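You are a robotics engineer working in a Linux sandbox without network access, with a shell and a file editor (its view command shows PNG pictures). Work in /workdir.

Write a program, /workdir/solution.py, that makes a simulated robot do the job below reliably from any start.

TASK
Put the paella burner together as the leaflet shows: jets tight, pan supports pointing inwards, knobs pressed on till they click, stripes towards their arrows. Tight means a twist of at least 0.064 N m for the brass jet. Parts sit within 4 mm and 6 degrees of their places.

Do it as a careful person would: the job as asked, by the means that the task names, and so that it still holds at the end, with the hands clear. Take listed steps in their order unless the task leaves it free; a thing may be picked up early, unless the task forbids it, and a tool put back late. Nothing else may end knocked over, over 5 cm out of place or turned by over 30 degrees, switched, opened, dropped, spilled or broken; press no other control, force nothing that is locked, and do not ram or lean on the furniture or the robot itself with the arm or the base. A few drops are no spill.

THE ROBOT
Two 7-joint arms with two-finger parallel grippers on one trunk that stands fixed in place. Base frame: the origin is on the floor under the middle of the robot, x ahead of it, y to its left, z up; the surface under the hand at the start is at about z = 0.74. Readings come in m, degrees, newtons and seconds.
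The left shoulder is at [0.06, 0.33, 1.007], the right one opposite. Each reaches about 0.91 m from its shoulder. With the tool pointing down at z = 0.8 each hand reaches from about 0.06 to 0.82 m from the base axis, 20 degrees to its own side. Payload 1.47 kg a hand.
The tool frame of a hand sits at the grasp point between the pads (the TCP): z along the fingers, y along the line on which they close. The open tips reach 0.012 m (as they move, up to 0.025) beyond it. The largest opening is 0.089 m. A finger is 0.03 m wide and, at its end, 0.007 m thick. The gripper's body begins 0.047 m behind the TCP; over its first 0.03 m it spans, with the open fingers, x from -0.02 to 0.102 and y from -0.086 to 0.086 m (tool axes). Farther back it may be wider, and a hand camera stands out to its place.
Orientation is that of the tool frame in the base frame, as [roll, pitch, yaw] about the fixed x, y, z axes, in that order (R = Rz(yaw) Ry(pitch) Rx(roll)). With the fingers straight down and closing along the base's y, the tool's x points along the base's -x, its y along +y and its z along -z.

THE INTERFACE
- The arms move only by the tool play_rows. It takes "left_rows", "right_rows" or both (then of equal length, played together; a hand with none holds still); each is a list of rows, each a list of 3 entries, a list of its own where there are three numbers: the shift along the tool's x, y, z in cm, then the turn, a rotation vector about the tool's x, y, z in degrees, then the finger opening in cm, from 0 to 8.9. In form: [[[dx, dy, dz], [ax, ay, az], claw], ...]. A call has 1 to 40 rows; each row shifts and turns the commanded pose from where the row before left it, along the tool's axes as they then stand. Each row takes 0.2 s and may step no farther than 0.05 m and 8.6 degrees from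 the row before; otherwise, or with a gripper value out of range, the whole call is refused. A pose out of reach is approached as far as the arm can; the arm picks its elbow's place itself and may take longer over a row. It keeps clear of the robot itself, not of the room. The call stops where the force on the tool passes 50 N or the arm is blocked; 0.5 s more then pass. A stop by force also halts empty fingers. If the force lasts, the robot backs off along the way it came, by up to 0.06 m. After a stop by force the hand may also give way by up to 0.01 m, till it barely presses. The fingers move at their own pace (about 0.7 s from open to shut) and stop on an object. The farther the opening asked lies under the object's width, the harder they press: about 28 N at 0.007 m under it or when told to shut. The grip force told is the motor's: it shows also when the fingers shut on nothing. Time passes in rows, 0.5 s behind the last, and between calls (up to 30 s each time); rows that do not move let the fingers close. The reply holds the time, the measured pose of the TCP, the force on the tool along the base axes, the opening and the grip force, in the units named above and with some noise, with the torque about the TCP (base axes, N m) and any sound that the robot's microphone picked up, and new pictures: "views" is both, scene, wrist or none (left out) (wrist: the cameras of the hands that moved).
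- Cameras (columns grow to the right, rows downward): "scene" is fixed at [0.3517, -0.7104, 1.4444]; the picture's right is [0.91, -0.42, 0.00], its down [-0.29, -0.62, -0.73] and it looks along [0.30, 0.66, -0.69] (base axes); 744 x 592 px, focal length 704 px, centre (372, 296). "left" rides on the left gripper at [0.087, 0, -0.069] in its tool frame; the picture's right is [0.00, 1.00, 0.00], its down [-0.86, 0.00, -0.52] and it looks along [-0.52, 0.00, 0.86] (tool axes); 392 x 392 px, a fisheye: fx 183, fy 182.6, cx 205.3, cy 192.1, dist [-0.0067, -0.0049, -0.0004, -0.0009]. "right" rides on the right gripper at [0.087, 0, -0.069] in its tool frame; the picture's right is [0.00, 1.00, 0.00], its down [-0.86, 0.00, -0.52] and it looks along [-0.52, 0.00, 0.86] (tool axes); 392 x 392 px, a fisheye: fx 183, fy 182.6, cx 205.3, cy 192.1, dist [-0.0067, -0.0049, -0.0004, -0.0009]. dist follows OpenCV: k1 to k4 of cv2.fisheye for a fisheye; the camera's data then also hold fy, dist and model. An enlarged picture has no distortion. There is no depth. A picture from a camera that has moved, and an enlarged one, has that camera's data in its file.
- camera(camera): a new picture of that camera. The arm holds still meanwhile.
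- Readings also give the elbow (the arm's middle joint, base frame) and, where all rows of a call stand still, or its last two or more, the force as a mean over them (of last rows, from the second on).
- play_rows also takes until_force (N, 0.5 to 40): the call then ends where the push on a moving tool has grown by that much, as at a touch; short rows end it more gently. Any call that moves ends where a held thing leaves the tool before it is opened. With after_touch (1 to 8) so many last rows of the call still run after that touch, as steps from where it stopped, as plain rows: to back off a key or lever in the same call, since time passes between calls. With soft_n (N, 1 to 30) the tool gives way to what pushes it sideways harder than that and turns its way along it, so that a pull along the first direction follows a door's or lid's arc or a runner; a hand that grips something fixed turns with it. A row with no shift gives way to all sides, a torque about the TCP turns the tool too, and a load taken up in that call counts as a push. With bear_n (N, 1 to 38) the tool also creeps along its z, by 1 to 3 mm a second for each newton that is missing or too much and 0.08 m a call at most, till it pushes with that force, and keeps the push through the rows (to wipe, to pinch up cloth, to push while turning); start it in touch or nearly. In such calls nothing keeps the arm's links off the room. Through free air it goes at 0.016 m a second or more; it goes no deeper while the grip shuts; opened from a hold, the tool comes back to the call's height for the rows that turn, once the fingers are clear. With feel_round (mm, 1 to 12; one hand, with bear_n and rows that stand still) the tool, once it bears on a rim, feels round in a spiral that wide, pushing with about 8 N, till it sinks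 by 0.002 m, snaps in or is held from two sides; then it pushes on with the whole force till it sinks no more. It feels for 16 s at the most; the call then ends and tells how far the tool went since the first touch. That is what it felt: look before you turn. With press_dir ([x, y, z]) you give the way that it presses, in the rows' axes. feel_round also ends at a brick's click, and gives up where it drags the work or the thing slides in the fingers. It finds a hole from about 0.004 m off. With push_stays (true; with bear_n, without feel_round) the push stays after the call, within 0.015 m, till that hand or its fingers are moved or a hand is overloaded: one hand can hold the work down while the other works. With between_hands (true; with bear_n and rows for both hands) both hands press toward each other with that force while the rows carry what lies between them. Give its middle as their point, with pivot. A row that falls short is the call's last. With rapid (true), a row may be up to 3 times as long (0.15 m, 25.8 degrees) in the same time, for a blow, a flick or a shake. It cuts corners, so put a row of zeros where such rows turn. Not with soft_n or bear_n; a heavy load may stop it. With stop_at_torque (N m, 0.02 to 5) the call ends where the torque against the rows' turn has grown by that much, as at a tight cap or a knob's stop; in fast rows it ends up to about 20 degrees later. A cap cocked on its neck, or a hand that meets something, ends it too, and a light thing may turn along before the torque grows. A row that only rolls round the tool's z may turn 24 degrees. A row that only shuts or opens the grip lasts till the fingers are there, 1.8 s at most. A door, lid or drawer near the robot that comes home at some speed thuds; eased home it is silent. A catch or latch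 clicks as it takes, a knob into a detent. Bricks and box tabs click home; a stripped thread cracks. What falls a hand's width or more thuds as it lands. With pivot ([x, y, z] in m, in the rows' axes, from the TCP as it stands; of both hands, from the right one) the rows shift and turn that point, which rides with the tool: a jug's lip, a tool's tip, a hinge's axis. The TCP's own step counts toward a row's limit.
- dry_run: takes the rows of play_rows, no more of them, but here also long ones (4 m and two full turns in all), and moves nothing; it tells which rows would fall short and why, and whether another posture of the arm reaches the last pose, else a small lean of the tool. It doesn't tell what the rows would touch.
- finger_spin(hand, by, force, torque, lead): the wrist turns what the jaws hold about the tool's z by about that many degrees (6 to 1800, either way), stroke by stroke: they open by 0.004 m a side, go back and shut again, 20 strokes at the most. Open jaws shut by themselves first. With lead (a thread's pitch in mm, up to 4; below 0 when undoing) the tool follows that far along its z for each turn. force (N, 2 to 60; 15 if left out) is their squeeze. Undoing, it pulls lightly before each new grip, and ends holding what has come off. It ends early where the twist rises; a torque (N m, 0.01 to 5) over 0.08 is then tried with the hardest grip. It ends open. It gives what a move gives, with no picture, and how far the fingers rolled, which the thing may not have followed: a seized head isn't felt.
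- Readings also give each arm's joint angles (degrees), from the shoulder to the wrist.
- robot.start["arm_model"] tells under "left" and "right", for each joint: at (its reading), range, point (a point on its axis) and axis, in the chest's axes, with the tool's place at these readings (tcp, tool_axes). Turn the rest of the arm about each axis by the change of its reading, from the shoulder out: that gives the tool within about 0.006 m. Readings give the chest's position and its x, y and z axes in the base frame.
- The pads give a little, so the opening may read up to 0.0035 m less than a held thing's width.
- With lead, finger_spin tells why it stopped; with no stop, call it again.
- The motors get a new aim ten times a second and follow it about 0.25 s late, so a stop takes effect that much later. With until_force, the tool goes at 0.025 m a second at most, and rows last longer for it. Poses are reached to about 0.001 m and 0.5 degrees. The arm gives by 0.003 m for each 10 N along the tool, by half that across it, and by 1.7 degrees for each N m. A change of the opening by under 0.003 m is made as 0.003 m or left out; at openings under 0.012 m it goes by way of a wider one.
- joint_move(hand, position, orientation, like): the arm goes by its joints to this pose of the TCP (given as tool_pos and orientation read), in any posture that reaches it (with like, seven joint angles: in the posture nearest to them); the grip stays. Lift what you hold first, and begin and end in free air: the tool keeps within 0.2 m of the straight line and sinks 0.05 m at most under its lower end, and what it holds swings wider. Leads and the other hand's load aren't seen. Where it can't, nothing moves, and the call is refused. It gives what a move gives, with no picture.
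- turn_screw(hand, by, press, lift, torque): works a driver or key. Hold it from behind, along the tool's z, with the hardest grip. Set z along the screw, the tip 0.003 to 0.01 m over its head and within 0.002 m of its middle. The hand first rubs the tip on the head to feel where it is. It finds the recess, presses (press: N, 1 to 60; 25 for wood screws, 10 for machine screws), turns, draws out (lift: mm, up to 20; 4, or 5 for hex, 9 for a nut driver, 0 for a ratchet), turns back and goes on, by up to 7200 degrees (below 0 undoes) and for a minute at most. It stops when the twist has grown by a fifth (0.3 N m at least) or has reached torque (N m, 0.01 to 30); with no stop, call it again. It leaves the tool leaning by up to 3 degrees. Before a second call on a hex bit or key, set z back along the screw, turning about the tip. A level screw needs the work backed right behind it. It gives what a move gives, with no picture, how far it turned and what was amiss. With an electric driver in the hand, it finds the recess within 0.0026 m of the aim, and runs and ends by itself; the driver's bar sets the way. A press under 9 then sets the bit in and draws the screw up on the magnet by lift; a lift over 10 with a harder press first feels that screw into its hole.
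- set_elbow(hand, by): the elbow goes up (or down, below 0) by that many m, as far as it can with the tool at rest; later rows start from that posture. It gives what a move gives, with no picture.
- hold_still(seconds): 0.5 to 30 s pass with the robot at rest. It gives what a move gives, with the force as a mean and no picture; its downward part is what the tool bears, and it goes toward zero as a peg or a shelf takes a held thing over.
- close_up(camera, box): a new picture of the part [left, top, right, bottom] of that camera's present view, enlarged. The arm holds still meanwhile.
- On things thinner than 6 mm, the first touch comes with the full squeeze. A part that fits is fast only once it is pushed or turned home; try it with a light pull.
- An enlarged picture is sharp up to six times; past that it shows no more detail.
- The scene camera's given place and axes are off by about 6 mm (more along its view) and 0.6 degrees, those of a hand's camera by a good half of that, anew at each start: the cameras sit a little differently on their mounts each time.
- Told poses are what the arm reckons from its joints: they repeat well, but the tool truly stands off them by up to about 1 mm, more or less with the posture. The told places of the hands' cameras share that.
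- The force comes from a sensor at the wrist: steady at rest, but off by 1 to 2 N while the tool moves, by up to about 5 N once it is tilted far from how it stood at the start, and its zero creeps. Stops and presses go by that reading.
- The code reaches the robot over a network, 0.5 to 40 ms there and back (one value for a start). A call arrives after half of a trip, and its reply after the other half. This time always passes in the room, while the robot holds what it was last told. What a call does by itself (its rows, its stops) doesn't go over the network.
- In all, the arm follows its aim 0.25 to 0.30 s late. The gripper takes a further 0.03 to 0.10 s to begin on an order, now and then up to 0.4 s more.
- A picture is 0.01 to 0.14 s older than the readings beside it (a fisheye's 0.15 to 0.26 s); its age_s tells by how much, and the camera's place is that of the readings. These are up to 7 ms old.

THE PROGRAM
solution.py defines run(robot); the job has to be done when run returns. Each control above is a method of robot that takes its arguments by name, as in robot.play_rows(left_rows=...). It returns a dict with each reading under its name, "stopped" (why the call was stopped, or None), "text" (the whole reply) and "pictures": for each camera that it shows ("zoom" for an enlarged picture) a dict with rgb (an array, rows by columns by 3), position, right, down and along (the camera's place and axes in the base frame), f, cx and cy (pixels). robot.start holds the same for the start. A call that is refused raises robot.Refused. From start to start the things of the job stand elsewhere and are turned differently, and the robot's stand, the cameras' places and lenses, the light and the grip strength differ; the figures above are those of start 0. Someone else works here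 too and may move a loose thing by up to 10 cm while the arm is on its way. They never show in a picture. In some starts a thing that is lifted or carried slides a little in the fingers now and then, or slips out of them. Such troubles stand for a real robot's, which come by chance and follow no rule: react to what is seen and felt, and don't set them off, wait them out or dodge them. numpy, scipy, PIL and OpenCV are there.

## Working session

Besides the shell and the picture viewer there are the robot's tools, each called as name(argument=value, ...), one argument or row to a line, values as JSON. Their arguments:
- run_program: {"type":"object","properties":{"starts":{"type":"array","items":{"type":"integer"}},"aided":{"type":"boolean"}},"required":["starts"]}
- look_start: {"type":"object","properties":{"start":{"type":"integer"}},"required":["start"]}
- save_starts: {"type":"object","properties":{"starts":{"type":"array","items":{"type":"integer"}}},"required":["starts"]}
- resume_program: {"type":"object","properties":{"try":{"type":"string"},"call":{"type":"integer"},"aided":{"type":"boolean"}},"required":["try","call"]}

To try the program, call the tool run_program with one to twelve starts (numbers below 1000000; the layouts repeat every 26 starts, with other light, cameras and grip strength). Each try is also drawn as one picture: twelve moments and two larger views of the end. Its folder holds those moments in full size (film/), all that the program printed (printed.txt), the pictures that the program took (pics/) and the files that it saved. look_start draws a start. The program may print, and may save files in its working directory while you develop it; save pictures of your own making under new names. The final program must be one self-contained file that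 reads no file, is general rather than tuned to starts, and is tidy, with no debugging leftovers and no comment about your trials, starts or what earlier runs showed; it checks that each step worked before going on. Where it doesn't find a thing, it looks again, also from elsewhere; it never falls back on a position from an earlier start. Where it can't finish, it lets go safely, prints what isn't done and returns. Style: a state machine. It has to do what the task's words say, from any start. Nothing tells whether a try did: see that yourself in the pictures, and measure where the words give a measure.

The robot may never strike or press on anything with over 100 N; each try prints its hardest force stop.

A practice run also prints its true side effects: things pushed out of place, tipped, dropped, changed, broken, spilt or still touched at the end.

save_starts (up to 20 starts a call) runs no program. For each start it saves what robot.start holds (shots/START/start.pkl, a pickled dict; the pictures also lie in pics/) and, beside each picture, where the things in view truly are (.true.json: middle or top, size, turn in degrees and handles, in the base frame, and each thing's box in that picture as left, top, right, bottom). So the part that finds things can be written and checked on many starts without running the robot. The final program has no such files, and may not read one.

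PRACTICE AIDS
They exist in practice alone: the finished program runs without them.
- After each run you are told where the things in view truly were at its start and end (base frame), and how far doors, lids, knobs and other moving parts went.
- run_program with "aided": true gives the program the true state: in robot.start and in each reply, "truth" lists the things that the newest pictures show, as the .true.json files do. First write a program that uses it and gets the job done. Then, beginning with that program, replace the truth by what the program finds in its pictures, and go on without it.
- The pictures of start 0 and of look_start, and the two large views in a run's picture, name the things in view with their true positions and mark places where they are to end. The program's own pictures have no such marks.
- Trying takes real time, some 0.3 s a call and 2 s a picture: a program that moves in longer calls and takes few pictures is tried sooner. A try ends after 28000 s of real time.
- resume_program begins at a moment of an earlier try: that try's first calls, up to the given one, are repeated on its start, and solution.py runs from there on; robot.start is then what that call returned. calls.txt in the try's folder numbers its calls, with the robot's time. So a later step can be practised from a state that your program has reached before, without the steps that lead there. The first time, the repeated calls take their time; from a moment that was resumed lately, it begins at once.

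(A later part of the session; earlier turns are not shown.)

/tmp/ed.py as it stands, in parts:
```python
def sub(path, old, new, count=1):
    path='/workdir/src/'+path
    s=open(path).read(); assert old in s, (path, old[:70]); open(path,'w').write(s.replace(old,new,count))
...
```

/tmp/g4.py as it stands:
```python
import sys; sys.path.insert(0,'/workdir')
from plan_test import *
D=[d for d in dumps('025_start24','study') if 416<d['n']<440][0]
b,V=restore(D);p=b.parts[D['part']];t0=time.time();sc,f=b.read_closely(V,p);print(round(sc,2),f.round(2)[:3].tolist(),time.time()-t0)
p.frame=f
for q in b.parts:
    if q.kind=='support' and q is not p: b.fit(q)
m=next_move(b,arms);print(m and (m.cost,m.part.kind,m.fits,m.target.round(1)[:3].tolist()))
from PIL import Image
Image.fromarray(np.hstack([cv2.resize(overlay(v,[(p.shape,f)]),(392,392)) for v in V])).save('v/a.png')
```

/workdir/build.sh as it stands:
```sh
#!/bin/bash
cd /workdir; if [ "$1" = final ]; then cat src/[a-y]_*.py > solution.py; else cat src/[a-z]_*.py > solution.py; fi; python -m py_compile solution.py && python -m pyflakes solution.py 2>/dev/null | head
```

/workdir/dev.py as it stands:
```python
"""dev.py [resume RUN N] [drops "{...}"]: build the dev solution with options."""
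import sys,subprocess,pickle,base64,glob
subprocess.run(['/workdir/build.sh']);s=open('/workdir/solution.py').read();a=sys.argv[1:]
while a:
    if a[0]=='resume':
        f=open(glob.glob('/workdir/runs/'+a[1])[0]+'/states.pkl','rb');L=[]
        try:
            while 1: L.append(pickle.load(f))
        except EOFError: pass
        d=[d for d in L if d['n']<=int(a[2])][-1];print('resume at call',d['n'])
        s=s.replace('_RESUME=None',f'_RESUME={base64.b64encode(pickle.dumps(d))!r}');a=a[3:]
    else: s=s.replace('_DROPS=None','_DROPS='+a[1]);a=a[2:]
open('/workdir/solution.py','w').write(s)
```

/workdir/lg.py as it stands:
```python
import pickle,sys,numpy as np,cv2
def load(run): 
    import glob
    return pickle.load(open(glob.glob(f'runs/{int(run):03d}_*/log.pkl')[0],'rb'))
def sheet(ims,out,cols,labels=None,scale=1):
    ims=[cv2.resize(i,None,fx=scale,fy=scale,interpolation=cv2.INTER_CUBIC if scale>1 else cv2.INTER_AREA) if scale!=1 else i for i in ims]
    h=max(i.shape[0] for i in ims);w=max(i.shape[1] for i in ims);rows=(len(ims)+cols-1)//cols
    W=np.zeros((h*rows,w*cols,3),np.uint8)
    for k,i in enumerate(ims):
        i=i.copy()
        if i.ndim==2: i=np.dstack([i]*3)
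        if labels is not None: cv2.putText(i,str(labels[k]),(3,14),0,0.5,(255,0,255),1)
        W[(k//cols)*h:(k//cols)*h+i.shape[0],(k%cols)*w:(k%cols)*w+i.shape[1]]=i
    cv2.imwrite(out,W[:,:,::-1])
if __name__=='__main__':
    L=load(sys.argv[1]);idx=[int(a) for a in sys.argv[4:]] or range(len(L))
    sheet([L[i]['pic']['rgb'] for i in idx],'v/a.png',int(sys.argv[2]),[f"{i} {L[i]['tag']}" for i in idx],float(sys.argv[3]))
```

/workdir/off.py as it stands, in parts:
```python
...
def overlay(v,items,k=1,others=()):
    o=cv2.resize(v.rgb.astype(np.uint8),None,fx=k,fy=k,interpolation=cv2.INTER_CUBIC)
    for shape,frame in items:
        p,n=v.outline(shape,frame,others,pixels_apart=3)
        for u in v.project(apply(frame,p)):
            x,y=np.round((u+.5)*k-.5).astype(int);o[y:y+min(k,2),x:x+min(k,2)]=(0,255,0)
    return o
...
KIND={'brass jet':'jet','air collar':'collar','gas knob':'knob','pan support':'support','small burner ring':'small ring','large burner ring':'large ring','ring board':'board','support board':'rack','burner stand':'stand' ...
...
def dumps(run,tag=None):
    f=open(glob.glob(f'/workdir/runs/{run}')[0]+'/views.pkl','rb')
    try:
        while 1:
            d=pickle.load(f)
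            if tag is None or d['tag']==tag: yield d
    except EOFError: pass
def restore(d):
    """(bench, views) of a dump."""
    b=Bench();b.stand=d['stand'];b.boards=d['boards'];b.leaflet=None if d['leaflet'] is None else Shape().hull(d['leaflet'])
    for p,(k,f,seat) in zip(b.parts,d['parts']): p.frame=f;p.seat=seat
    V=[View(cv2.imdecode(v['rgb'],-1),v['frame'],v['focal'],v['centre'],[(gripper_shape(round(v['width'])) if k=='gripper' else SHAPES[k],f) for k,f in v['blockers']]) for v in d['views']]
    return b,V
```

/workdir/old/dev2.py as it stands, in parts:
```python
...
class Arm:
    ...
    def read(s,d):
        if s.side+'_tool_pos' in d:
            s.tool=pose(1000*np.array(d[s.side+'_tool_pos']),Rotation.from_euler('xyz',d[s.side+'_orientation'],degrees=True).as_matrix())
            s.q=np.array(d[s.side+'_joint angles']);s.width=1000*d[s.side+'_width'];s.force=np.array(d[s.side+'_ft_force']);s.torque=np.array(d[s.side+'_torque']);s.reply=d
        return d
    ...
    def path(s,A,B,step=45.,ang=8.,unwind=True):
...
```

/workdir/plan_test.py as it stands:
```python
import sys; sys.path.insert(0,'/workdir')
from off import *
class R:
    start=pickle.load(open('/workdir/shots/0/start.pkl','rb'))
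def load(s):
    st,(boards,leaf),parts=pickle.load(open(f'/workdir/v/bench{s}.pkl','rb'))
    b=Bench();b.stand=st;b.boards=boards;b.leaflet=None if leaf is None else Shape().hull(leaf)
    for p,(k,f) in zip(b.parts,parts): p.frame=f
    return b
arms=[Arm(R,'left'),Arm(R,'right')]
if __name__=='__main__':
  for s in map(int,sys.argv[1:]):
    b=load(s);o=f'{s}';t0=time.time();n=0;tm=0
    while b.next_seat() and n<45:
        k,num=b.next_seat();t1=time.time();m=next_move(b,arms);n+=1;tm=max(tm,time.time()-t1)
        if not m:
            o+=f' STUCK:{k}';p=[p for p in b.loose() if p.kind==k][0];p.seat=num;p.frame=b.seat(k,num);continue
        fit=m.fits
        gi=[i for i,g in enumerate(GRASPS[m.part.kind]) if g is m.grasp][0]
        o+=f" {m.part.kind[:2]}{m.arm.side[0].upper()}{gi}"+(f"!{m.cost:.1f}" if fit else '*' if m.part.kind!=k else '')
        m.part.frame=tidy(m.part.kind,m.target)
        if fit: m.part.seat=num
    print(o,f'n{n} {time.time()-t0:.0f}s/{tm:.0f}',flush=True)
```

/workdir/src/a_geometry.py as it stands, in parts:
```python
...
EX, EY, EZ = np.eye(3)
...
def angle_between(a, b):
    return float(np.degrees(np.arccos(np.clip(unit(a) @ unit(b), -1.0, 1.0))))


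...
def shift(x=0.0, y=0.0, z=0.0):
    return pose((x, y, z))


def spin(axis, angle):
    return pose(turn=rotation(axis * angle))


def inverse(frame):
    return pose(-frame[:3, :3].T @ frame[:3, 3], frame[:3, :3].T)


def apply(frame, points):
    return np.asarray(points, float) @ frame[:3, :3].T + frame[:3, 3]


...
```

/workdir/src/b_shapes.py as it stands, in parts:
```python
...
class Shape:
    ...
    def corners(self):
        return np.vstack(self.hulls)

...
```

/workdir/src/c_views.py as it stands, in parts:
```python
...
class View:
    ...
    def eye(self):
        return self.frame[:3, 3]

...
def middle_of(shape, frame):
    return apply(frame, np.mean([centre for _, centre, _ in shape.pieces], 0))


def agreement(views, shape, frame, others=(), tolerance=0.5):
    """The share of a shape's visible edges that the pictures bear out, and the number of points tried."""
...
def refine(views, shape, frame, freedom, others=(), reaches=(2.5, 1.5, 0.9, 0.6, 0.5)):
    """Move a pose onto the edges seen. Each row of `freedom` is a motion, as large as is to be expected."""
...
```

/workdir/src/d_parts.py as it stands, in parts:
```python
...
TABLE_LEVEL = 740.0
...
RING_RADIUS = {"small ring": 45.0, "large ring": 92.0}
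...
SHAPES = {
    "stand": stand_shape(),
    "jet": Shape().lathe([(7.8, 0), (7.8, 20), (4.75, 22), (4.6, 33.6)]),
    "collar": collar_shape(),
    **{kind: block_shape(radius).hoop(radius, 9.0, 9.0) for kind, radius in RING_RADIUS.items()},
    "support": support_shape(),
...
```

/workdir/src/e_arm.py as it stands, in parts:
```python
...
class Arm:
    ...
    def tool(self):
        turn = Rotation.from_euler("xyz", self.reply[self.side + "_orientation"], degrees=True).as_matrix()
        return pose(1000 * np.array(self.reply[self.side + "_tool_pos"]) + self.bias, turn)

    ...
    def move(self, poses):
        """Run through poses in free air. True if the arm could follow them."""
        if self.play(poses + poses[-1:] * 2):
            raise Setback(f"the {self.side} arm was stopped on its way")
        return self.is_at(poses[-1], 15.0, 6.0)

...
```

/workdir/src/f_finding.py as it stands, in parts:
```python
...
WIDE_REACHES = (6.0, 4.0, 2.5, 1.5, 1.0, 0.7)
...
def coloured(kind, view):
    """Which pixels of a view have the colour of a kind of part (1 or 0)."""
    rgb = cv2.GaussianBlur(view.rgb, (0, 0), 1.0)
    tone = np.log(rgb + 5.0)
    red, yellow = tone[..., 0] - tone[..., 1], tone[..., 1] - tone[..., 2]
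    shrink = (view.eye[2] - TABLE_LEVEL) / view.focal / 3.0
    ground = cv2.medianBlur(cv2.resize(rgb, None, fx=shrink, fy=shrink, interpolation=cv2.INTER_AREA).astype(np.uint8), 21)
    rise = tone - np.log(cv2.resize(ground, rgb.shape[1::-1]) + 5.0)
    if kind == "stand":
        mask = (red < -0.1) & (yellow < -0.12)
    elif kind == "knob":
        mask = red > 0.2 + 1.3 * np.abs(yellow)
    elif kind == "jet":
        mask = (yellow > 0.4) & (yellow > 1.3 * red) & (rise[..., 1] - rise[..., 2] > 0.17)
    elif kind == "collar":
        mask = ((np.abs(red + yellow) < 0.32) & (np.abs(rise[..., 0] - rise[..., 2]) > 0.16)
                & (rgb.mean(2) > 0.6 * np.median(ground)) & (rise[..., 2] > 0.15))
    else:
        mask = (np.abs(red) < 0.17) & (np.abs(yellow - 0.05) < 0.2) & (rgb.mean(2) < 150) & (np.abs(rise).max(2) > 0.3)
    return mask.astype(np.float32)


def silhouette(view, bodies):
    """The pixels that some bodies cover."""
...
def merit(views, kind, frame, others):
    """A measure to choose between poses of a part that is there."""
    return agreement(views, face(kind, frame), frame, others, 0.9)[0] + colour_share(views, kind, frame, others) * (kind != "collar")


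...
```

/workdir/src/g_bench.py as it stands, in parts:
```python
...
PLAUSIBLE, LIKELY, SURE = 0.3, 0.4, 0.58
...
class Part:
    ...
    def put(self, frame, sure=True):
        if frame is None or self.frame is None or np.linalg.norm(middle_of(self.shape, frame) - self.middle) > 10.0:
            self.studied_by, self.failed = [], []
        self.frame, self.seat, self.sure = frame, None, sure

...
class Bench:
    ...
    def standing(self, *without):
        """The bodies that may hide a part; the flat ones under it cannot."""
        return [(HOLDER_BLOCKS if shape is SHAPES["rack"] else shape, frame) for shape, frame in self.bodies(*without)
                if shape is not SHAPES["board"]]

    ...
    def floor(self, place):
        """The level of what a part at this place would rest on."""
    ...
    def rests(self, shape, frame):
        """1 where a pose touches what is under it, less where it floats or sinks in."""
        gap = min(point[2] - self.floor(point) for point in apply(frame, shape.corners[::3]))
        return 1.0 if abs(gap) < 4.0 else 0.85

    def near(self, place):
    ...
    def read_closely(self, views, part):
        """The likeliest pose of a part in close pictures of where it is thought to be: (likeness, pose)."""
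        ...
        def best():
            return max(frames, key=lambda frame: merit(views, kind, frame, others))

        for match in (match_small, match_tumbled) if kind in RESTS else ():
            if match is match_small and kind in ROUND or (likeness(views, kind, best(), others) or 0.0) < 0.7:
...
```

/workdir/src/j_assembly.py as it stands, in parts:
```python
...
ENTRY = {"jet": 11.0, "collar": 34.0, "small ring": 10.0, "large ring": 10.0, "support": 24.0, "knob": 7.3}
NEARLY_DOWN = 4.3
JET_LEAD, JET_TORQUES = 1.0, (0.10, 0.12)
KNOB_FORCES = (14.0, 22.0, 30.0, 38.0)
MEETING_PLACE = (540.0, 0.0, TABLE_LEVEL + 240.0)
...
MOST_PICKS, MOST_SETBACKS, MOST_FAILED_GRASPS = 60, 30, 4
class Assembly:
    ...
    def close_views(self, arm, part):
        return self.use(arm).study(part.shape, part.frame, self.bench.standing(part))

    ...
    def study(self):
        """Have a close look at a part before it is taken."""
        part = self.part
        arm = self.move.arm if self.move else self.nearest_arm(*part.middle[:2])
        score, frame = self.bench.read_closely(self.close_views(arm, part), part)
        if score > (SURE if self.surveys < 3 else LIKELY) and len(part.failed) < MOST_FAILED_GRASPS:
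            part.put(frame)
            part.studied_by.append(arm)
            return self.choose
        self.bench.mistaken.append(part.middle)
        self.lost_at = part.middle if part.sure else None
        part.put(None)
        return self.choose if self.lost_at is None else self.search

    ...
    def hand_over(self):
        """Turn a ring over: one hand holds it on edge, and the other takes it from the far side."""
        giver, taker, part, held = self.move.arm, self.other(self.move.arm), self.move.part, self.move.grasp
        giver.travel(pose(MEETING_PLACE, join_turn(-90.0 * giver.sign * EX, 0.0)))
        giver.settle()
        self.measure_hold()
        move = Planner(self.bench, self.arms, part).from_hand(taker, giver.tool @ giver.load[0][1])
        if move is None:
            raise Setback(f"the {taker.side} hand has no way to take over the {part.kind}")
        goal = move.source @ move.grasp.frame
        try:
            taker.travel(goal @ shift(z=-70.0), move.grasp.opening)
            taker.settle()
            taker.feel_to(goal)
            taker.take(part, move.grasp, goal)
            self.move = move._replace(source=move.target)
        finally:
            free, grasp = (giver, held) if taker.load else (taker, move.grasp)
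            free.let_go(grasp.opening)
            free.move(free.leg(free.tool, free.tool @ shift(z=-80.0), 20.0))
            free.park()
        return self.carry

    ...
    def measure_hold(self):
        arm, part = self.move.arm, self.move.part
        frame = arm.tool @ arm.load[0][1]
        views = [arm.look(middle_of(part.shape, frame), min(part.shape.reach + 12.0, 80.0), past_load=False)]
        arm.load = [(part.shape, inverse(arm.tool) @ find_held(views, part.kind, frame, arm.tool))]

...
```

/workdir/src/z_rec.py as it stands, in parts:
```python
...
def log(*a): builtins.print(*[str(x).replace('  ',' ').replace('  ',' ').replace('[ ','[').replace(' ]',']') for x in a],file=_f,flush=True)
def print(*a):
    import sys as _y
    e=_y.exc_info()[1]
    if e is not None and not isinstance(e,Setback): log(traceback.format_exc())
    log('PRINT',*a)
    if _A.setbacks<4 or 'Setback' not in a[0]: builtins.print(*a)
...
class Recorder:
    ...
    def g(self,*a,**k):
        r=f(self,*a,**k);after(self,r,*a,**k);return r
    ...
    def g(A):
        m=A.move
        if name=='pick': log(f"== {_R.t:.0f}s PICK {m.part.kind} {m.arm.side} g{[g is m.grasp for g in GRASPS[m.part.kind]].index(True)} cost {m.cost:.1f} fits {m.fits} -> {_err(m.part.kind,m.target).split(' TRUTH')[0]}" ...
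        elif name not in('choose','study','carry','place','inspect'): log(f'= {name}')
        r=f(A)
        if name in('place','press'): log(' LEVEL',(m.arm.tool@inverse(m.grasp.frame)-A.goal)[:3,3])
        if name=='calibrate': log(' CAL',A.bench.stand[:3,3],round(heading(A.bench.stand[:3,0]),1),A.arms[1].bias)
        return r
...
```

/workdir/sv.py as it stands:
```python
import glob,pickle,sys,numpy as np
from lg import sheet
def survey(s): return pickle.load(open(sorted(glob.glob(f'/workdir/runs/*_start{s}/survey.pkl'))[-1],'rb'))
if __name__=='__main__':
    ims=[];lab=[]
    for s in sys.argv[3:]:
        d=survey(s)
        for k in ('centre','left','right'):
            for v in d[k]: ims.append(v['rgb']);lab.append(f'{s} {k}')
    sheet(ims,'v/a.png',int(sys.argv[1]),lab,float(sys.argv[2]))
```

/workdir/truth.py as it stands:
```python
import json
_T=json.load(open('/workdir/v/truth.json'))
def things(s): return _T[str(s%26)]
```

View /workdir/v/a.png

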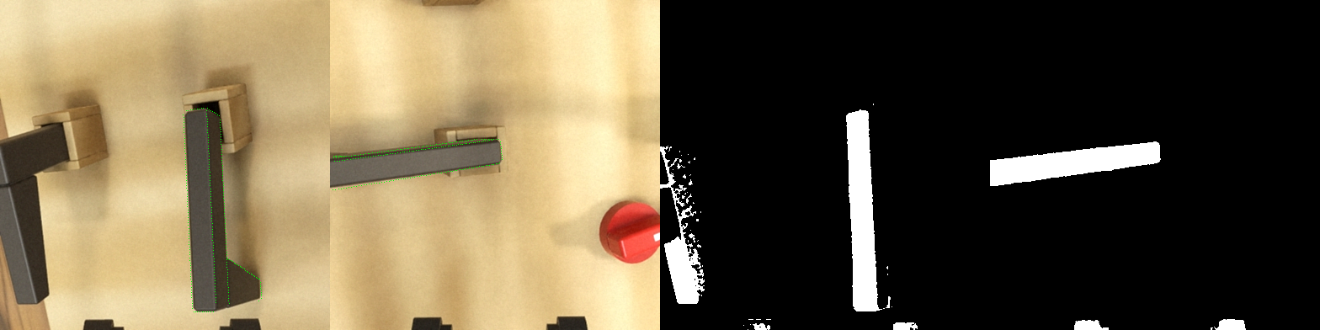

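```bash
cd /workdir && cat > /tmp/g6.py <<'E'
import sys; sys.path.insert(0,'/workdir')
from plan_test import *
out=[]
H=[d for d in dumps('025_start24','hold') if 385<d['n']<412]
for d in H[:3]:
    b,V=restore(d);out.append(overlay(V[0],[(SHAPES['support'],d['tool']@d['result'])]))
    f=d['tool']@d['result'];t=min([t for t in d['truth'] if t['name']=='pan support'],key=lambda t:np.linalg.norm(np.array(t['centre'])*1000-apply(f,[-24,0,38])))
    print(d['n'],apply(f,[-24,0,38]),t)
from PIL import Image
Image.fromarray(np.hstack([cv2.resize(o,(392,392)) for o in out])).save('v/a.png')
E
python /tmp/g6.py; grep -n -A32 'PICK support' runs/025_start24/log.txt | head -48 | cut -c1-200
```

```text
389 [698.8 137.8 862.9] {'name': 'pan support', 'centre': [0.701, 0.14, 0.859], 'size': [0.064, 0.01, 0.076], 'yaw': 42.0, 'tilt': 4, 'foot_top_z': [0.818, 0.899]}
400 [699.3 138.6 862.4] {'name': 'pan support', 'centre': [0.702, 0.14, 0.858], 'size': [0.064, 0.01, 0.076], 'yaw': 42.0, 'tilt': 4, 'foot_top_z': [0.818, 0.899]}
411 [699.2 139.  862. ] {'name': 'pan support', 'centre': [0.703, 0.142, 0.853], 'size': [0.064, 0.01, 0.076], 'yaw': 42.0, 'tilt': 9, 'foot_top_z': [0.81, 0.895]}
293:== 947s PICK support left g5 cost 0.6 fits True -> [699. 138.7 798.] t0 h42
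294- #377 950s l play8  [631.6 -184.3 885.1] q [16 62 40 56 -12 51 -52] w17.6 f [0.1 0.1 1.] 
295- #378 953s l play9 until=3.0 [632.3 -184.5 851.7] q [16 64 40 57 -12 48 -53] w17.6 f [-0.5 0. 1.3] 
296- #379 954s l play2  [631.3 -185. 853.] q [16 64 40 58 -12 48 -53] w17.6 f [0. -0.2 1.1] 
297- #380 958s l play21 until=3.0 [631.3 -184.4 824.4] q [16 66 39 58 -12 45 -54] w17.6 f [-0.2 0.4 0.9] 
298- #381 959s l play2  [632.7 -184.9 824.4] q [17 66 39 58 -12 46 -54] w17.6 f [0.1 0. 1.3] 
299- #382 960s l play1  [632.5 -185. 824.3] q [17 66 39 58 -12 46 -54] w10.1 f [-0.5 0.2 1.3] 
300- #383 963s l play10 until=9.0 [632. -185.4 860.3] q [17 63 39 57 -12 49 -53] w10.1 f [0.3 -0.1 -0.4] 
301- #384 965s l play6  [632.3 -185.1 929.6] q [18 60 40 51 -10 57 -51] w10.1 f [-0.4 -0.1 -0.5] 
302- #385 970s l play26  [710.4 151. 932.3] q [30 33 -10 84 -28 53 80] w10.1 f [-0.1 0. -0.6] 
303- #386 973s l play9 until=3.0 [712.1 150.1 899.2] q [30 35 -10 86 -29 48 82] w10.1 f [-0.1 0.2 -0.8] 
304- STAND [0.4 -1.3 -0.] agree [0.89, 242.0]
305- HOLD d [-0.2 -0. -1.] r [-0. -0.1 0.] agree [0.67, 43.0] nominal: [699.4 138.3 862.1] t1 h42 TRUTH d[1.6 1.7 -3.1] t4 y42.0
306- #390 976s l play9 until=3.0 [712.3 149.9 864.9] q [30 38 -10 86 -29 46 83] w10.1 f [-0.1 0.3 -0.9] 
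307- #391 977s l play2  [713.2 149.1 865.8] q [30 38 -10 87 -30 45 84] w10.1 f [0.1 -0.1 -0.7] 
308- #392 979s l play29 until=3.0 [713.8 149.3 860.2] q [30 39 -10 87 -30 45 84] w10.1 f [0.1 0.1 0.4] stopped in row 8 (left hand): TOUCH; 
309- #393 982s l play8 bear_=6.0 [713.9 149.2 860.2] q [30 39 -10 87 -30 45 84] w10.1 f [-1.8 0.5 4.7] 
310- #394 994s l play8 bear_=6.0 feel_=4.0 [709.3 145.6 848.2] q [31 40 -11 88 -30 44 85] w10.1 f [0. 0.7 0.9] the left tool went since the first touch: [-0.0045, -0.0034, -0.0122] | stopped in row 8 
311- LEVEL [-2.8 -3.1 13.]
312- #395 996s l play7  [709.2 145.7 929.6] q [31 34 -10 84 -28 52 80] w10.1 f [0. 0.2 -0.9] 
313- #396 997s l play4  [712.6 150.5 928.9] q [30 34 -10 84 -27 53 79] w10.1 f [0.1 0.1 -0.8] 
314- #397 999s l play9 until=3.0 [712.9 151. 898.5] q [30 36 -10 86 -28 49 81] w10.1 f [-0.2 0.3 -0.7] 
315- STAND [0.6 -1.3 -0.] agree [0.87, 243.0]
316- HOLD d [-0.2 -0. -1.1] r [0. -0.1 -0.] agree [0.67, 43.0] nominal: [699.9 139.1 861.5] t0 h42 TRUTH d[2.1 0.9 -3.5] t4 y42.0
317- #401 1003s l play9 until=3.0 [713.6 150.3 865.4] q [31 38 -11 87 -29 45 84] w10.1 f [-0.3 0. -0.6] 
318- #402 1004s l play2  [713.1 149. 865.3] q [31 39 -11 86 -29 46 83] w10.1 f [-0.2 0.1 -0.8] 
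319- #403 1006s l play29 until=3.0 [713.7 149.6 860.3] q [31 39 -11 86 -29 46 83] w10.1 f [-0.1 0.6 0.9] stopped in row 7 (left hand): TOUCH; 
320- #404 1008s l play8 bear_=6.0 [713.7 149.5 860.3] q [31 39 -11 86 -29 46 83] w10.1 f [-2. 1.2 5.] 
321- #405 1021s l play8 bear_=6.0 feel_=4.0 [708.8 144.8 849.2] q [32 40 -12 88 -30 44 85] w10.1 f [-0.2 1. 0.9] the left tool went since the first touch: [-0.0051, -0.0045, -0.0113] | stopped in row 
322- LEVEL [-3.3 -3.3 14.1]
323- #406 1023s l play7  [708.7 144.3 929.3] q [32 34 -11 84 -28 52 80] w10.1 f [-0.1 0.2 -0.6] 
324- #407 1024s l play4  [712.2 151.3 929.2] q [31 34 -11 84 -27 52 79] w10.1 f [-0.2 0.4 -0.9] 
325- #408 1027s l play9 until=3.0 [712.7 151.5 898.1] q [31 36 -12 86 -28 48 81] w10.1 f [0.1 0.1 -0.7] 
--
350:== 1098s PICK support right g5 cost 0.7 fits True -> [699. 138.7 798.] t0 h42
351- #438 1104s r play26  [630.6 -304. 885.4] q [1 30 16 94 -40 72 123] w18.0 f [0.1 0.6 -0.5] 
352- #439 1107s r play9 until=3.0 [630.8 -304.5 852.5] q [2 33 15 94 -41 69 125] w18.0 f [0.1 0.5 -0.5] 
353- #440 1108s r play2  [630. -303.7 851.5] q [1 33 15 94 -40 68 125] w18.0 f [0.1 0.3 -0.4] 
354- #441 1112s r play20 until=3.0 [631.1 -303.3 825.] q [2 35 14 95 -42 66 127] w18.0 f [0. 0.3 -0.2] 
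355- #442 1113s r play2  [629.8 -303.7 825.1] q [2 35 14 95 -42 66 127] w18.0 f [0.1 0.5 -0.2] 
356- #443 1114s r play1  [630.2 -303.7 825.2] q [2 35 14 95 -42 66 127] w10.1 f [1.3 0.5 -0.4] 
357- #444 1117s r play10 until=9.0 [630.6 -303.4 860.4] q [2 32 14 94 -40 70 124] w10.1 f [0.1 0.5 -1.7] 
358- #445 1119s r play6  [629.7 -303.3 930.4] q [1 27 17 90 -38 77 120] w10.1 f [0.2 0.5 -1.8] 
359- #446 1124s r play26  [712.3 150.4 929.6] q [17 63 44 49 -44 50 10] w10.1 f [0. 0.9 -1.2] 
360- #447 1127s r play9 until=3.0 [711.9 150.5 899.6] q [16 64 43 52 -45 46 10] w10.1 f [0. 1. -1.1] 
361- STAND [-0.3 -0.2 -0.] agree [0.9, 245.0]
362- HOLD d [0.5 -0. 0.2] r [-0. 1.1 0.] agree [0.65, 54.0] nominal: [699.3 138.8 862.5] t0 h42 TRUTH d[1.7 -0.8 -0.5] t1 y42.0
363- #451 1130s r play9 until=3.0 [711.9 150.5 865.7] q [17 67 42 52 -45 45 11] w10.1 f [-0.1 1. -0.7] 
```

View /workdir/v/a.png

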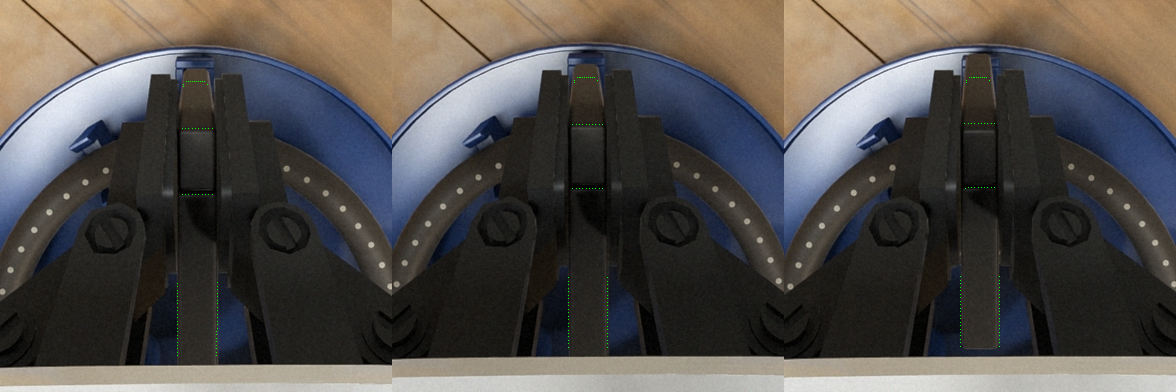

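```bash
cd /workdir && cat /tmp/ed.py; cat > /tmp/h2.py <<'E'
exec(open('/workdir/off.py').read())
old=find_held
def find_held(views, kind, frame, tool):
    shape, (x, y, z) = SHAPES[kind], tool[:3, :3].T
    lever, sway = middle_of(shape, frame) - tool[:3, 3], 3.0 if kind in RING_RADIUS else 0.3
    freedom = [[*slide, 0, 0, 0] for slide in (1.5 * x, 0.3 * y, 3.0 * z)]
    freedom += [[*np.cross(np.radians(turn), lever), *turn] for turn in (sway * x, 3.0 * y, sway * z)]
    reaches = (*WIDE_REACHES[1 if kind in RING_RADIUS else 2:], 0.5)
    guesses = [shift(z=-slid) @ tool @ spin(EY, turn) @ inverse(tool) @ frame for slid in (0, 4, 8, 12) for turn in (0, -4, 4, -8, 8)]
    found = [refine(views, shape, guess, freedom, (), reaches) for guess in guesses]
    return max(found, key=lambda f: agreement(views, shape, f)[0] - PR * np.linalg.norm((f - frame)[:3, 3]))
PR=float(sys.argv[1])
for run in sorted(glob.glob('runs/02[1-5]_*')):
  try:
    for d in dumps(run[5:],'hold'):
        k=d['kind']
        if k!='support': continue
        b,V=restore(d);T=[t for t in d['truth'] if KIND.get(t['name'])==k]
        if not T: continue
        c=[-24,0,38];f0=d['tool']@d['prior'];t=min(T,key=lambda t:np.linalg.norm(np.array(t['centre'])*1000-apply(f0,c)))
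        if np.linalg.norm(np.array(t['centre'])*1000-apply(f0,c))>20 or f0[2,2]<.9: continue
        f1=old(V,k,f0,d['tool']);f=find_held(V,k,f0,d['tool'])
        e0=f0[:3,:3].T@(np.array(t['centre'])*1000-apply(f0,c))
        if np.linalg.norm((f-f1)[:3,3])>1 or t['tilt']>2 or abs(e0[2])>3:
            print(run[5:],d['n'],'face' if abs(d['prior'][1,1])>.9 else 'end','true d',e0,'t',t['tilt'],*[f"| {(inverse(f0)@g)[:3,3]} t{angle_between(g[:3,2],EZ):.0f} a{agreement(V,SHAPES[k],g)[0]:.2f}" for g in (f1,f)])
  except FileNotFoundError: pass
E
timeout 560 python /tmp/h2.py 0.02 | sed 's/  */ /g'
```

```text
def sub(path, old, new, count=1):
    path='/workdir/src/'+path
    s=open(path).read(); assert old in s, (path, old[:70]); open(path,'w').write(s.replace(old,new,count))
def between(path, start, end, new):
    path='/workdir/src/'+path
    s=open(path).read(); a=s.index(start); b=s.index(end,a) if end else len(s); open(path,'w').write(s[:a]+new+s[b:])
021_start16 333 face true d [ 1.9 0.7 -0.5] t 1 | [ 0.2 -0.1 0.1] t0 a0.81 | [ 2.3 -0. 1.6] t2 a0.95
021_start16 439 end true d [ 2. 0.9 -0.3] t 3 | [ 0. -0.5 -1.3] t0 a0.58 | [ 0. -0.6 -0.4] t1 a0.58
021_start16 524 end true d [ 0.4 0.5 -1.6] t 2 | [ 0. -0.1 0. ] t0 a0.75 | [ 0. -1.4 -0. ] t1 a0.79
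021_start16 544 end true d [ 0.4 -0.3 -6.2] t 2 | [ 0. -1.1 -3.8] t1 a0.78 | [ 0. -1.1 -3.8] t1 a0.78
021_start16 592 face true d [ 1.6 1. -0.2] t 3 | [ 2.2 -0. 1.2] t2 a0.74 | [ 4.9 -0. 1.5] t4 a0.82
021_start16 635 end true d [-3.3 -0.5 -6.3] t 5 | [-0. 1.2 -0.2] t1 a0.61 | [ 0. -5.1 -11.7] t3 a0.94
021_start16 645 end true d [-1. -0.1 -5.8] t 2 | [ 0. -1.2 -4.3] t2 a0.77 | [ 0. -1.2 -4.3] t2 a0.77
021_start16 655 end true d [-1.1 1.1 -5.3] t 2 | [ 0. 0.9 -4. ] t1 a0.75 | [ 0. 0.9 -4. ] t1 a0.75
021_start2 404 end true d [ 1.8 -0.3 -1.9] t 3 | [-0. -2.8 -2. ] t3 a0.70 | [ 0.1 0.7 -1.7] t1 a0.68
021_start2 494 end true d [-0. 0.5 -0.9] t 1 | [-0.1 -0.3 -2.8] t1 a0.81 | [0. 0.1 0.4] t0 a0.80
021_start4 337 face true d [ 1.6 0.2 -0.8] t 1 | [ 2.1 -0. 0.7] t1 a0.73 | [-5.8 -0. 0.1] t5 a0.83
022_start17 163 end true d [ 0.4 -0.2 -0.3] t 1 | [-0. 0.6 -2.5] t1 a0.86 | [-0. -0.1 0. ] t0 a0.81
022_start5 378 face true d [ 3.2 0.4 -0.4] t 2 | [3.5 0. 0.4] t2 a0.67 | [ 4.8 -0.1 -6.1] t4 a0.76
022_start6 221 face true d [ 1.7 -0.3 -0.7] t 2 | [0.7 0. 0.4] t0 a0.88 | [-3.9 0. -2.5] t4 a0.98
022_start6 459 face true d [ 0.5 0.4 -0.1] t 1 | [ 0.2 -0. 0.7] t0 a0.86 | [ 1.7 -0. 1. ] t1 a0.88
022_start7 374 end true d [ 0.5 -0.8 -2.1] t 3 | [-0. -1.2 -0.1] t1 a0.71 | [-0. -1.2 -0.1] t1 a0.71
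022_start9 160 face true d [0.9 0.1 0.2] t 2 | [-0.1 -0. 0.7] t0 a0.87 | [2.1 0. 2.3] t2 a0.92
022_start9 475 end true d [-0.8 -0.1 -5.6] t 3 | [ 0. -1.8 -1.6] t3 a0.66 | [ 0. -1.8 -1.6] t3 a0.66
023_start1 242 end true d [ 0.8 -1. -17.9] t 2 | [-0. -0.8 -1.1] t1 a0.41 | [-0. -0.8 -1.1] t1 a0.41
023_start1 255 end true d [ 1.3 -0.3 -17.1] t 2 | [ 0. 0.2 -1. ] t1 a0.42 | [ 0. 0.2 -1. ] t1 a0.42
023_start1 589 end true d [-0.2 1. -4.2] t 0 | [-0. -0.9 -0.5] t1 a0.73 | [-0. -0.3 -0.1] t0 a0.72
024_start11 438 end true d [ 1. -1.3 -1. ] t 3 | [ 0.1 0.5 -0.5] t1 a0.63 | [ 0.1 0.5 -0.5] t1 a0.63
024_start11 468 end true d [-0.2 -1.3 -0.5] t 1 | [-0. -1.2 0. ] t1 a0.69 | [ 0. -2.2 0.3] t2 a0.75
024_start12 409 face true d [ 1.1 -0.7 0.1] t 2 | [-0.2 -0.1 0.3] t0 a0.79 | [ 5.4 -0.1 1.1] t4 a0.91
024_start12 439 end true d [ 0.6 -0.3 -1.4] t 1 | [-0. -1.2 -3. ] t1 a0.78 | [ 0. -0.8 -0.3] t1 a0.74
024_start12 499 face true d [ 0.7 0.7 -0.6] t 0 | [-0.5 -0. -0.2] t1 a0.78 | [-3.8 0. 0.5] t3 a0.95
024_start15 482 face true d [ -0.3 0.2 -16.2] t 1 | [ 0.1 0. -12.9] t1 a0.71 | [ 5.5 0. -8.2] t5 a0.69
024_start18 371 face true d [ 2.6 1.1 -5. ] t 5 | [ 0.4 0.2 -1.2] t0 a0.66 | [ 5. 0.1 -1.2] t4 a0.87
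024_start18 381 face true d [ 3.3 0.4 -4.1] t 4 | [ 3.2 0.2 -3. ] t2 a0.76 | [ 5.2 0.1 -1. ] t4 a0.85
024_start18 392 face true d [ 3. 0.7 -4.2] t 4 | [ 3.2 0.2 -2.8] t3 a0.81 | [ 4.9 0.1 -1.4] t4 a0.87
024_start18 479 face true d [ 1.1 -0.6 -2. ] t 3 | [-0.7 -0.1 -0.3] t1 a0.75 | [-0.7 -0.1 -0.3] t1 a0.75
024_start18 503 face true d [ 2.6 -0.6 -2. ] t 1 | [-1.5 0. -1.1] t2 a0.82 | [-3.6 0. -0.5] t3 a0.90
024_start18 534 end true d [-0.5 -1. 0.1] t 1 | [ 0. -0.9 -0. ] t0 a0.73 | [ 0.1 -1.9 0.3] t1 a0.76
024_start23 335 face true d [ 1.3 -0.1 0. ] t 2 | [ 1.2 -0.1 0.1] t1 a0.66 | [ 5.9 0. -5.9] t6 a0.88
025_start10 394 end true d [ 1.1 -1.8 -0.9] t 1 | [0.1 0.5 0.2] t0 a0.74 | [ 0. -0.7 0.2] t1 a0.76
025_start14 473 face true d [ 0.9 -0.3 0.4] t 0 | [-1.9 -0. 0.6] t2 a0.78 | [-4. -0. 0.9] t3 a0.87
025_start19 355 face true d [ 0.9 -0.1 -0.5] t 3 | [ 0.1 -0.1 0.5] t1 a0.70 | [ 0.1 -0.1 0.5] t1 a0.70
025_start20 504 end true d [ 0.6 -0.2 -0.7] t 2 | [-0.1 1.6 -0.3] t1 a0.62 | [ 0.1 -1.8 -0.2] t1 a0.71
025_start21 572 end true d [ 1.3 1. -0.3] t 2 | [ 0. -0.3 -2.9] t0 a0.75 | [ 0. -1.7 -3. ] t1 a0.77
025_start21 643 face true d [ 1.2 0.1 -3.5] t 5 | [ 2.9 -0. -2.4] t3 a0.90 | [ 2.9 -0. -2.4] t3 a0.90
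025_start21 671 end true d [1.1 0.3 0.4] t 1 | [-0.1 0.9 -1.8] t0 a0.57 | [ 0. -1.9 -1.7] t2 a0.64
025_start24 389 face true d [ 2.4 0.2 -3.1] t 4 | [-0.7 0. 0.8] t1 a0.67 | [-0.7 0. 0.8] t1 a0.67
025_start24 400 face true d [ 2.2 -0.7 -3.5] t 4 | [-0.1 0. 0.1] t0 a0.68 | [-0.1 0. 0.1] t0 a0.68
025_start24 411 face true d [ 4.2 -0.4 -8.3] t 9 | [-0.5 -0. 0.7] t0 a0.73 | [-0.5 -0. 0.7] t0 a0.73
025_start24 450 face true d [ 0.7 -1.7 -0.5] t 1 | [1.5 0. 0.4] t1 a0.65 | [-5.2 -0. -0.2] t4 a0.80
025_start24 512 face true d [ 0.1 -0.5 -2.1] t 3 | [ 2.8 0.1 -2.7] t3 a0.82 | [ 2.8 0.1 -2.7] t3 a0.82
025_start3 398 end true d [ 0.5 -0.2 -3.1] t 1 | [ 0.2 -1.1 -1.9] t0 a0.74 | [ 0.2 -1.1 -1.9] t0 a0.74
```

```bash
cd /workdir && cat /tmp/pt1 /tmp/pt2 | sort -n | awk '{print $1, (index($0,"STUCK")?"STUCK":""), $(NF-1), $NF}' | tr '\n' ';'; echo; cat > /tmp/g7.py <<'E'
import sys; sys.path.insert(0,'/workdir')
from plan_test import *
# colours of support pixels and of shadows round them, in studies
I=[];O=[]
for run in sorted(glob.glob('runs/02[45]_*')):
  try:
    for n,d in enumerate(dumps(run[5:],'study')):
        if d['parts'][d['part']][0]!='support' or n%2: continue
        b,V=restore(d);p=b.parts[d['part']];f=d['result'];oth=b.standing(p)
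        for view in V:
            rgb = cv2.GaussianBlur(view.rgb, (0, 0), 1.0);tone = np.log(rgb + 5.0)
            shrink = (view.eye[2] - TABLE_LEVEL) / view.focal / 3.0
            ground = cv2.medianBlur(cv2.resize(rgb, None, fx=shrink, fy=shrink, interpolation=cv2.INTER_AREA).astype(np.uint8), 21)
            rise = tone - np.log(cv2.resize(ground, rgb.shape[1::-1]) + 5.0)
            F=np.dstack([tone[...,0]-tone[...,1],tone[...,1]-tone[...,2],rgb.mean(2),rise,coloured('support',view)])
            s=silhouette(view,[(p.shape,f)]);x=ndimage.binary_dilation(silhouette(view,[*view.blockers,*oth]),iterations=4)
            I.append(F[ndimage.binary_erosion(s,iterations=2)&~x][::5]);O.append(F[~ndimage.binary_dilation(s,iterations=5)&~x][::50])
  except (FileNotFoundError,pickle.UnpicklingError): pass
I=np.vstack(I);O=np.vstack(O);np.savez('/tmp/col.npz',I=I,O=O)
np.set_printoptions(precision=2)
print(len(I),I[:,-1].mean(),O[:,-1].mean())
print(np.percentile(I[I[:,-1]==0],[10,30,50,70,90],axis=0))
print(np.percentile(O[O[:,3]<-.4],[10,30,50,70,90],axis=0),(O[:,3]<-.4).mean())
E
python /tmp/g7.py
```

```text
0  n15 35s/9;1  n18 87s/42;2  n16 25s/6;3  n15 17s/3;4  n14 11s/2;5  n16 33s/7;6  n17 42s/14;7  n17 53s/22;8  n18 43s/11;10  n17 44s/10;
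120779 0.7574826749683305 0.0013974582080894373
[[ 0.03  0.09 34.41 -1.32 -1.38 -1.43  0.  ]
 [ 0.15  0.29 40.81 -1.14 -1.15 -1.19  0.  ]
 [ 0.17  0.32 46.86 -0.99 -1.01 -1.02  0.  ]
 [ 0.2   0.37 59.47 -0.69 -0.68 -0.71  0.  ]
 [ 0.22  0.43 86.59 -0.08 -0.02  0.04  0.  ]]
[[ 0.17  0.31 36.43 -0.86 -1.   -1.19  0.  ]
 [ 0.24  0.41 53.44 -0.65 -0.76 -0.94  0.  ]
 [ 0.27  0.47 64.18 -0.55 -0.64 -0.77  0.  ]
 [ 0.31  0.54 73.9  -0.48 -0.55 -0.63  0.  ]
 [ 0.37  0.62 88.24 -0.42 -0.46 -0.47  0.  ]] 0.013644992880873279
```

```bash
cd /workdir && python - <<'E'
import numpy as np
d=np.load('/tmp/col.npz');I,O=d['I'],d['O']
for a in (-.6,-.75,-.9):
  for b in (-.1,-.2,-9):
    m=lambda X:((X[:,-1]>0)|((X[:,3:6].max(1)<a)&(X[:,5]-X[:,3]>b))).mean()
    print(a,b,round(m(I),3),round(m(O),4))
E
```

```text
-0.6 -0.1 0.868 0.002
-0.6 -0.2 0.92 0.0026
-0.6 -9 0.93 0.0065
-0.75 -0.1 0.857 0.0016
-0.75 -0.2 0.908 0.0017
-0.75 -9 0.917 0.0036
-0.9 -0.1 0.839 0.0015
-0.9 -0.2 0.885 0.0015
-0.9 -9 0.893 0.0022
```

```bash
cd /workdir && cat > /tmp/e1.py <<'E'
exec(open('/tmp/ed.py').read())
sub('f_finding.py','''        mask = (np.abs(red) < 0.17) & (np.abs(yellow - 0.05) < 0.2) & (rgb.mean(2) < 150) & (np.abs(rise).max(2) > 0.3)
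''','''        mask = (np.abs(red) < 0.17) & (np.abs(yellow - 0.05) < 0.2) & (rgb.mean(2) < 150) & (np.abs(rise).max(2) > 0.3)
        mask |= (rise.max(2) < -0.75) & (rise[..., 2] - rise[..., 0] > -0.2)
''')
sub('g_bench.py','''        gap = min(point[2] - self.floor(point) for point in apply(frame, shape.corners[::3]))
        return 1.0 if abs(gap) < 4.0 else 0.85
''','''        corners = apply(frame, shape.corners[::1 + len(shape.corners) // 40])
        gap = min(point[2] - self.floor(point) for point in corners)
        return 1.0 if abs(gap) < 4.0 else 0.85 if gap > -14.0 else 0.6
''')
sub('g_bench.py','''            return max(frames, key=lambda frame: merit(views, kind, frame, others))

''','''            return max(frames, key=lambda frame: merit(views, kind, frame, others) * self.rests(part.shape, frame) ** 0.5)

''')
sub('j_assembly.py','''        score, frame = self.bench.read_closely(self.close_views(arm, part), part)
        if score > (SURE if self.surveys < 3 else LIKELY) and len(part.failed) < MOST_FAILED_GRASPS:
''','''        score, frame = self.bench.read_closely(self.close_views(arm, part), part)
        if score > PLAUSIBLE and np.linalg.norm(middle_of(part.shape, frame) - part.middle) > 20.0:
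            part.put(frame, part.sure)
            score, frame = self.bench.read_closely(self.close_views(arm, part), part)
        if score > (SURE if self.surveys < 3 else LIKELY) and len(part.failed) < MOST_FAILED_GRASPS:
''')
sub('j_assembly.py','''        self.measure_hold()
        return self.place
''','''        self.measure_hold()
        if self.move.part.kind == "support" and abs(self.move.grasp.frame[1, 1]) > 0.9:
            self.goal = self.goal @ shift(x=-FOOT_SWING * self.tries)
        return self.place
''')
sub('j_assembly.py','''NEARLY_DOWN = 4.3
''','''NEARLY_DOWN = 4.3
FOOT_SWING = 4.0        # held by its faces, a support may sag unseen; each new try allows for so much more of that
''')
E
python /tmp/e1.py; python /tmp/g4.py; cat /tmp/s1.py
```

```text
0.95 [[0.0, 1.0, -0.01, 632.46], [-0.32, 0.01, 0.95, -196.64], [0.95, 0.0, 0.32, 783.43]] 15.368130683898926
(np.float64(0.5915566582200499), 'support', True, [[-0.7, 0.7, -0.0, 542.4], [-0.7, -0.7, 0.0, -1.2], [-0.0, 0.0, 1.0, 760.0]])
# re-run all recorded close studies offline
exec(open('/workdir/off.py').read())
import collections
R=collections.defaultdict(list);pat=sys.argv[1];kinds=sys.argv[2].split(',');half=int(sys.argv[3]) if len(sys.argv)>3 else None
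C={'jet':[0,0,17],'collar':[0,0,12],'knob':[0,0,12],'support':[-24,0,38]}
for i,run in enumerate(sorted(glob.glob('runs/'+pat))):
    if half is not None and i%2!=half: continue
    for d in dumps(run[5:],'study'):
        k=d['parts'][d['part']][0]
        if k[-4:] not in kinds: continue
        b,V=restore(d);p=b.parts[d['part']];t0=time.time();f=b.read_closely(V,p);dt=time.time()-t0
        T=[t for t in d['truth'] if KIND.get(t['name'])==k];c=C.get(k,[0,0,9])
        near=lambda g:min(T,key=lambda t:np.linalg.norm(np.array(t['centre'])*1000-apply(g,c))) if T else None
        t=near(p.frame if f is None else f);e=np.array(t['centre'])*1000-apply(p.frame if f is None else f,c) if t else np.full(3,999.)
        if f is None:
            if np.linalg.norm(e)<25: print(run[5:],d['n'],k,'MISSED',e)
            continue
        ya=wrap(t['yaw']+90*(k!='support')-heading(f[:3,0])) if t and k not in ROUND else 0
        lk=likeness(V,k,f,b.standing(p));R[k].append([np.linalg.norm(e),abs(ya),lk,dt])
        if np.linalg.norm(e)>3 or abs(ya)>3 or lk<0.6: print(run[5:],d['n'],k,e,'yaw',round(ya,1),'tilt',round(angle_between(f[:3,2],EZ)),t and t['tilt'],'like',round(lk,2))
for k,r in R.items(): r=np.array(r);print(k,len(r),'median',np.median(r,0).round(2).tolist(),'min like',r[:,2].min().round(2),'max t',r[:,3].max().round(1))
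```

```bash
cd /workdir && for i in $(seq 56); do pgrep -f plan_test.py >/dev/null || break; sleep 10; done; cat /tmp/pt1 /tmp/pt2 | sort -n | awk '{print $1, (index($0,"STUCK")?"STUCK":""), $(NF-1), $NF}' | tr '\n' ';'; python dev.py drops "{'jet':1,'collar':1,'support':2,'knob':1,'small ring':1,'large ring':1}"
```

```text
~~~~~~~~~~~~~~~~~~~~~~~~~~~~~~~~~~~^^^                         ~~~~~~~~~~~~~~~~~~~~~~~~~~~~~~~~~~~^^^ ~~~~~~~~~~~~~~~~~~~~~~~~~~~~~~~~~~~^^^;o+=f' STUCK if p.kind==k][0];p.seat=num;p.frame=b.seat(k,num);continue;File  in <module>;0  n15 35s/9;IndexError:  of range;Traceback  call last):;1  n18 87s/42;2  n16 25s/6;3  n15 17s/3;4  n14 11s/2;5  n16 33s/7;6  n17 42s/14;7  n17 53s/22;8  n18 43s/11;9  n20 49s/14;10  n17 44s/10;11  n14 24s/9;12  n18 31s/6;13  n16 21s/4;14  n18 44s/13;15  n17 16s/2;16  n16 31s/6;17  n19 38s/10;19  n16 14s/2;21  n19 34s/9;23  n15 18s/4;25  n18 14s/2;
```

```bash
cd /workdir && export OMP_NUM_THREADS=1; (python plan_test.py 20 22 & python plan_test.py 24; wait) 2>&1 | cut -c1-250
```

```text
24 jeR14 jeL4 jeL0!0.0 jeR168 jeL4 jeL0!0.0 coL2!0.1 coL15 coL4!1.2 smL7!0.7 laL8!0.4 suL5!0.6 suR15!0.2 suR3!0.5 suR10!0.1 knR2!0.0 knL2!0.1 n17 26s/4
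20 jeR4 jeL0!0.1 jeR14 jeL4 jeL0!0.0 coL0!0.1 coL4!1.6 smL11 smL8!0.1 laL7!0.7 suR3 suL23!0.4 suR17!0.6 suR11 suL10!0.2 suR15!0.4 knR2!0.1 knR2!0.1 n18 30s/7
22 jeR302 jeL4 jeR0!0.0 jeR180 jeL4 jeR0!0.0 coL2!0.2 coL2!0.2 laL41* smL7!0.3 laL7!0.7 suR5!0.5 suR15!0.2 suR10!0.1 suR15!0.2 knR2!0.0 knR6!0.4 n17 22s/6
```

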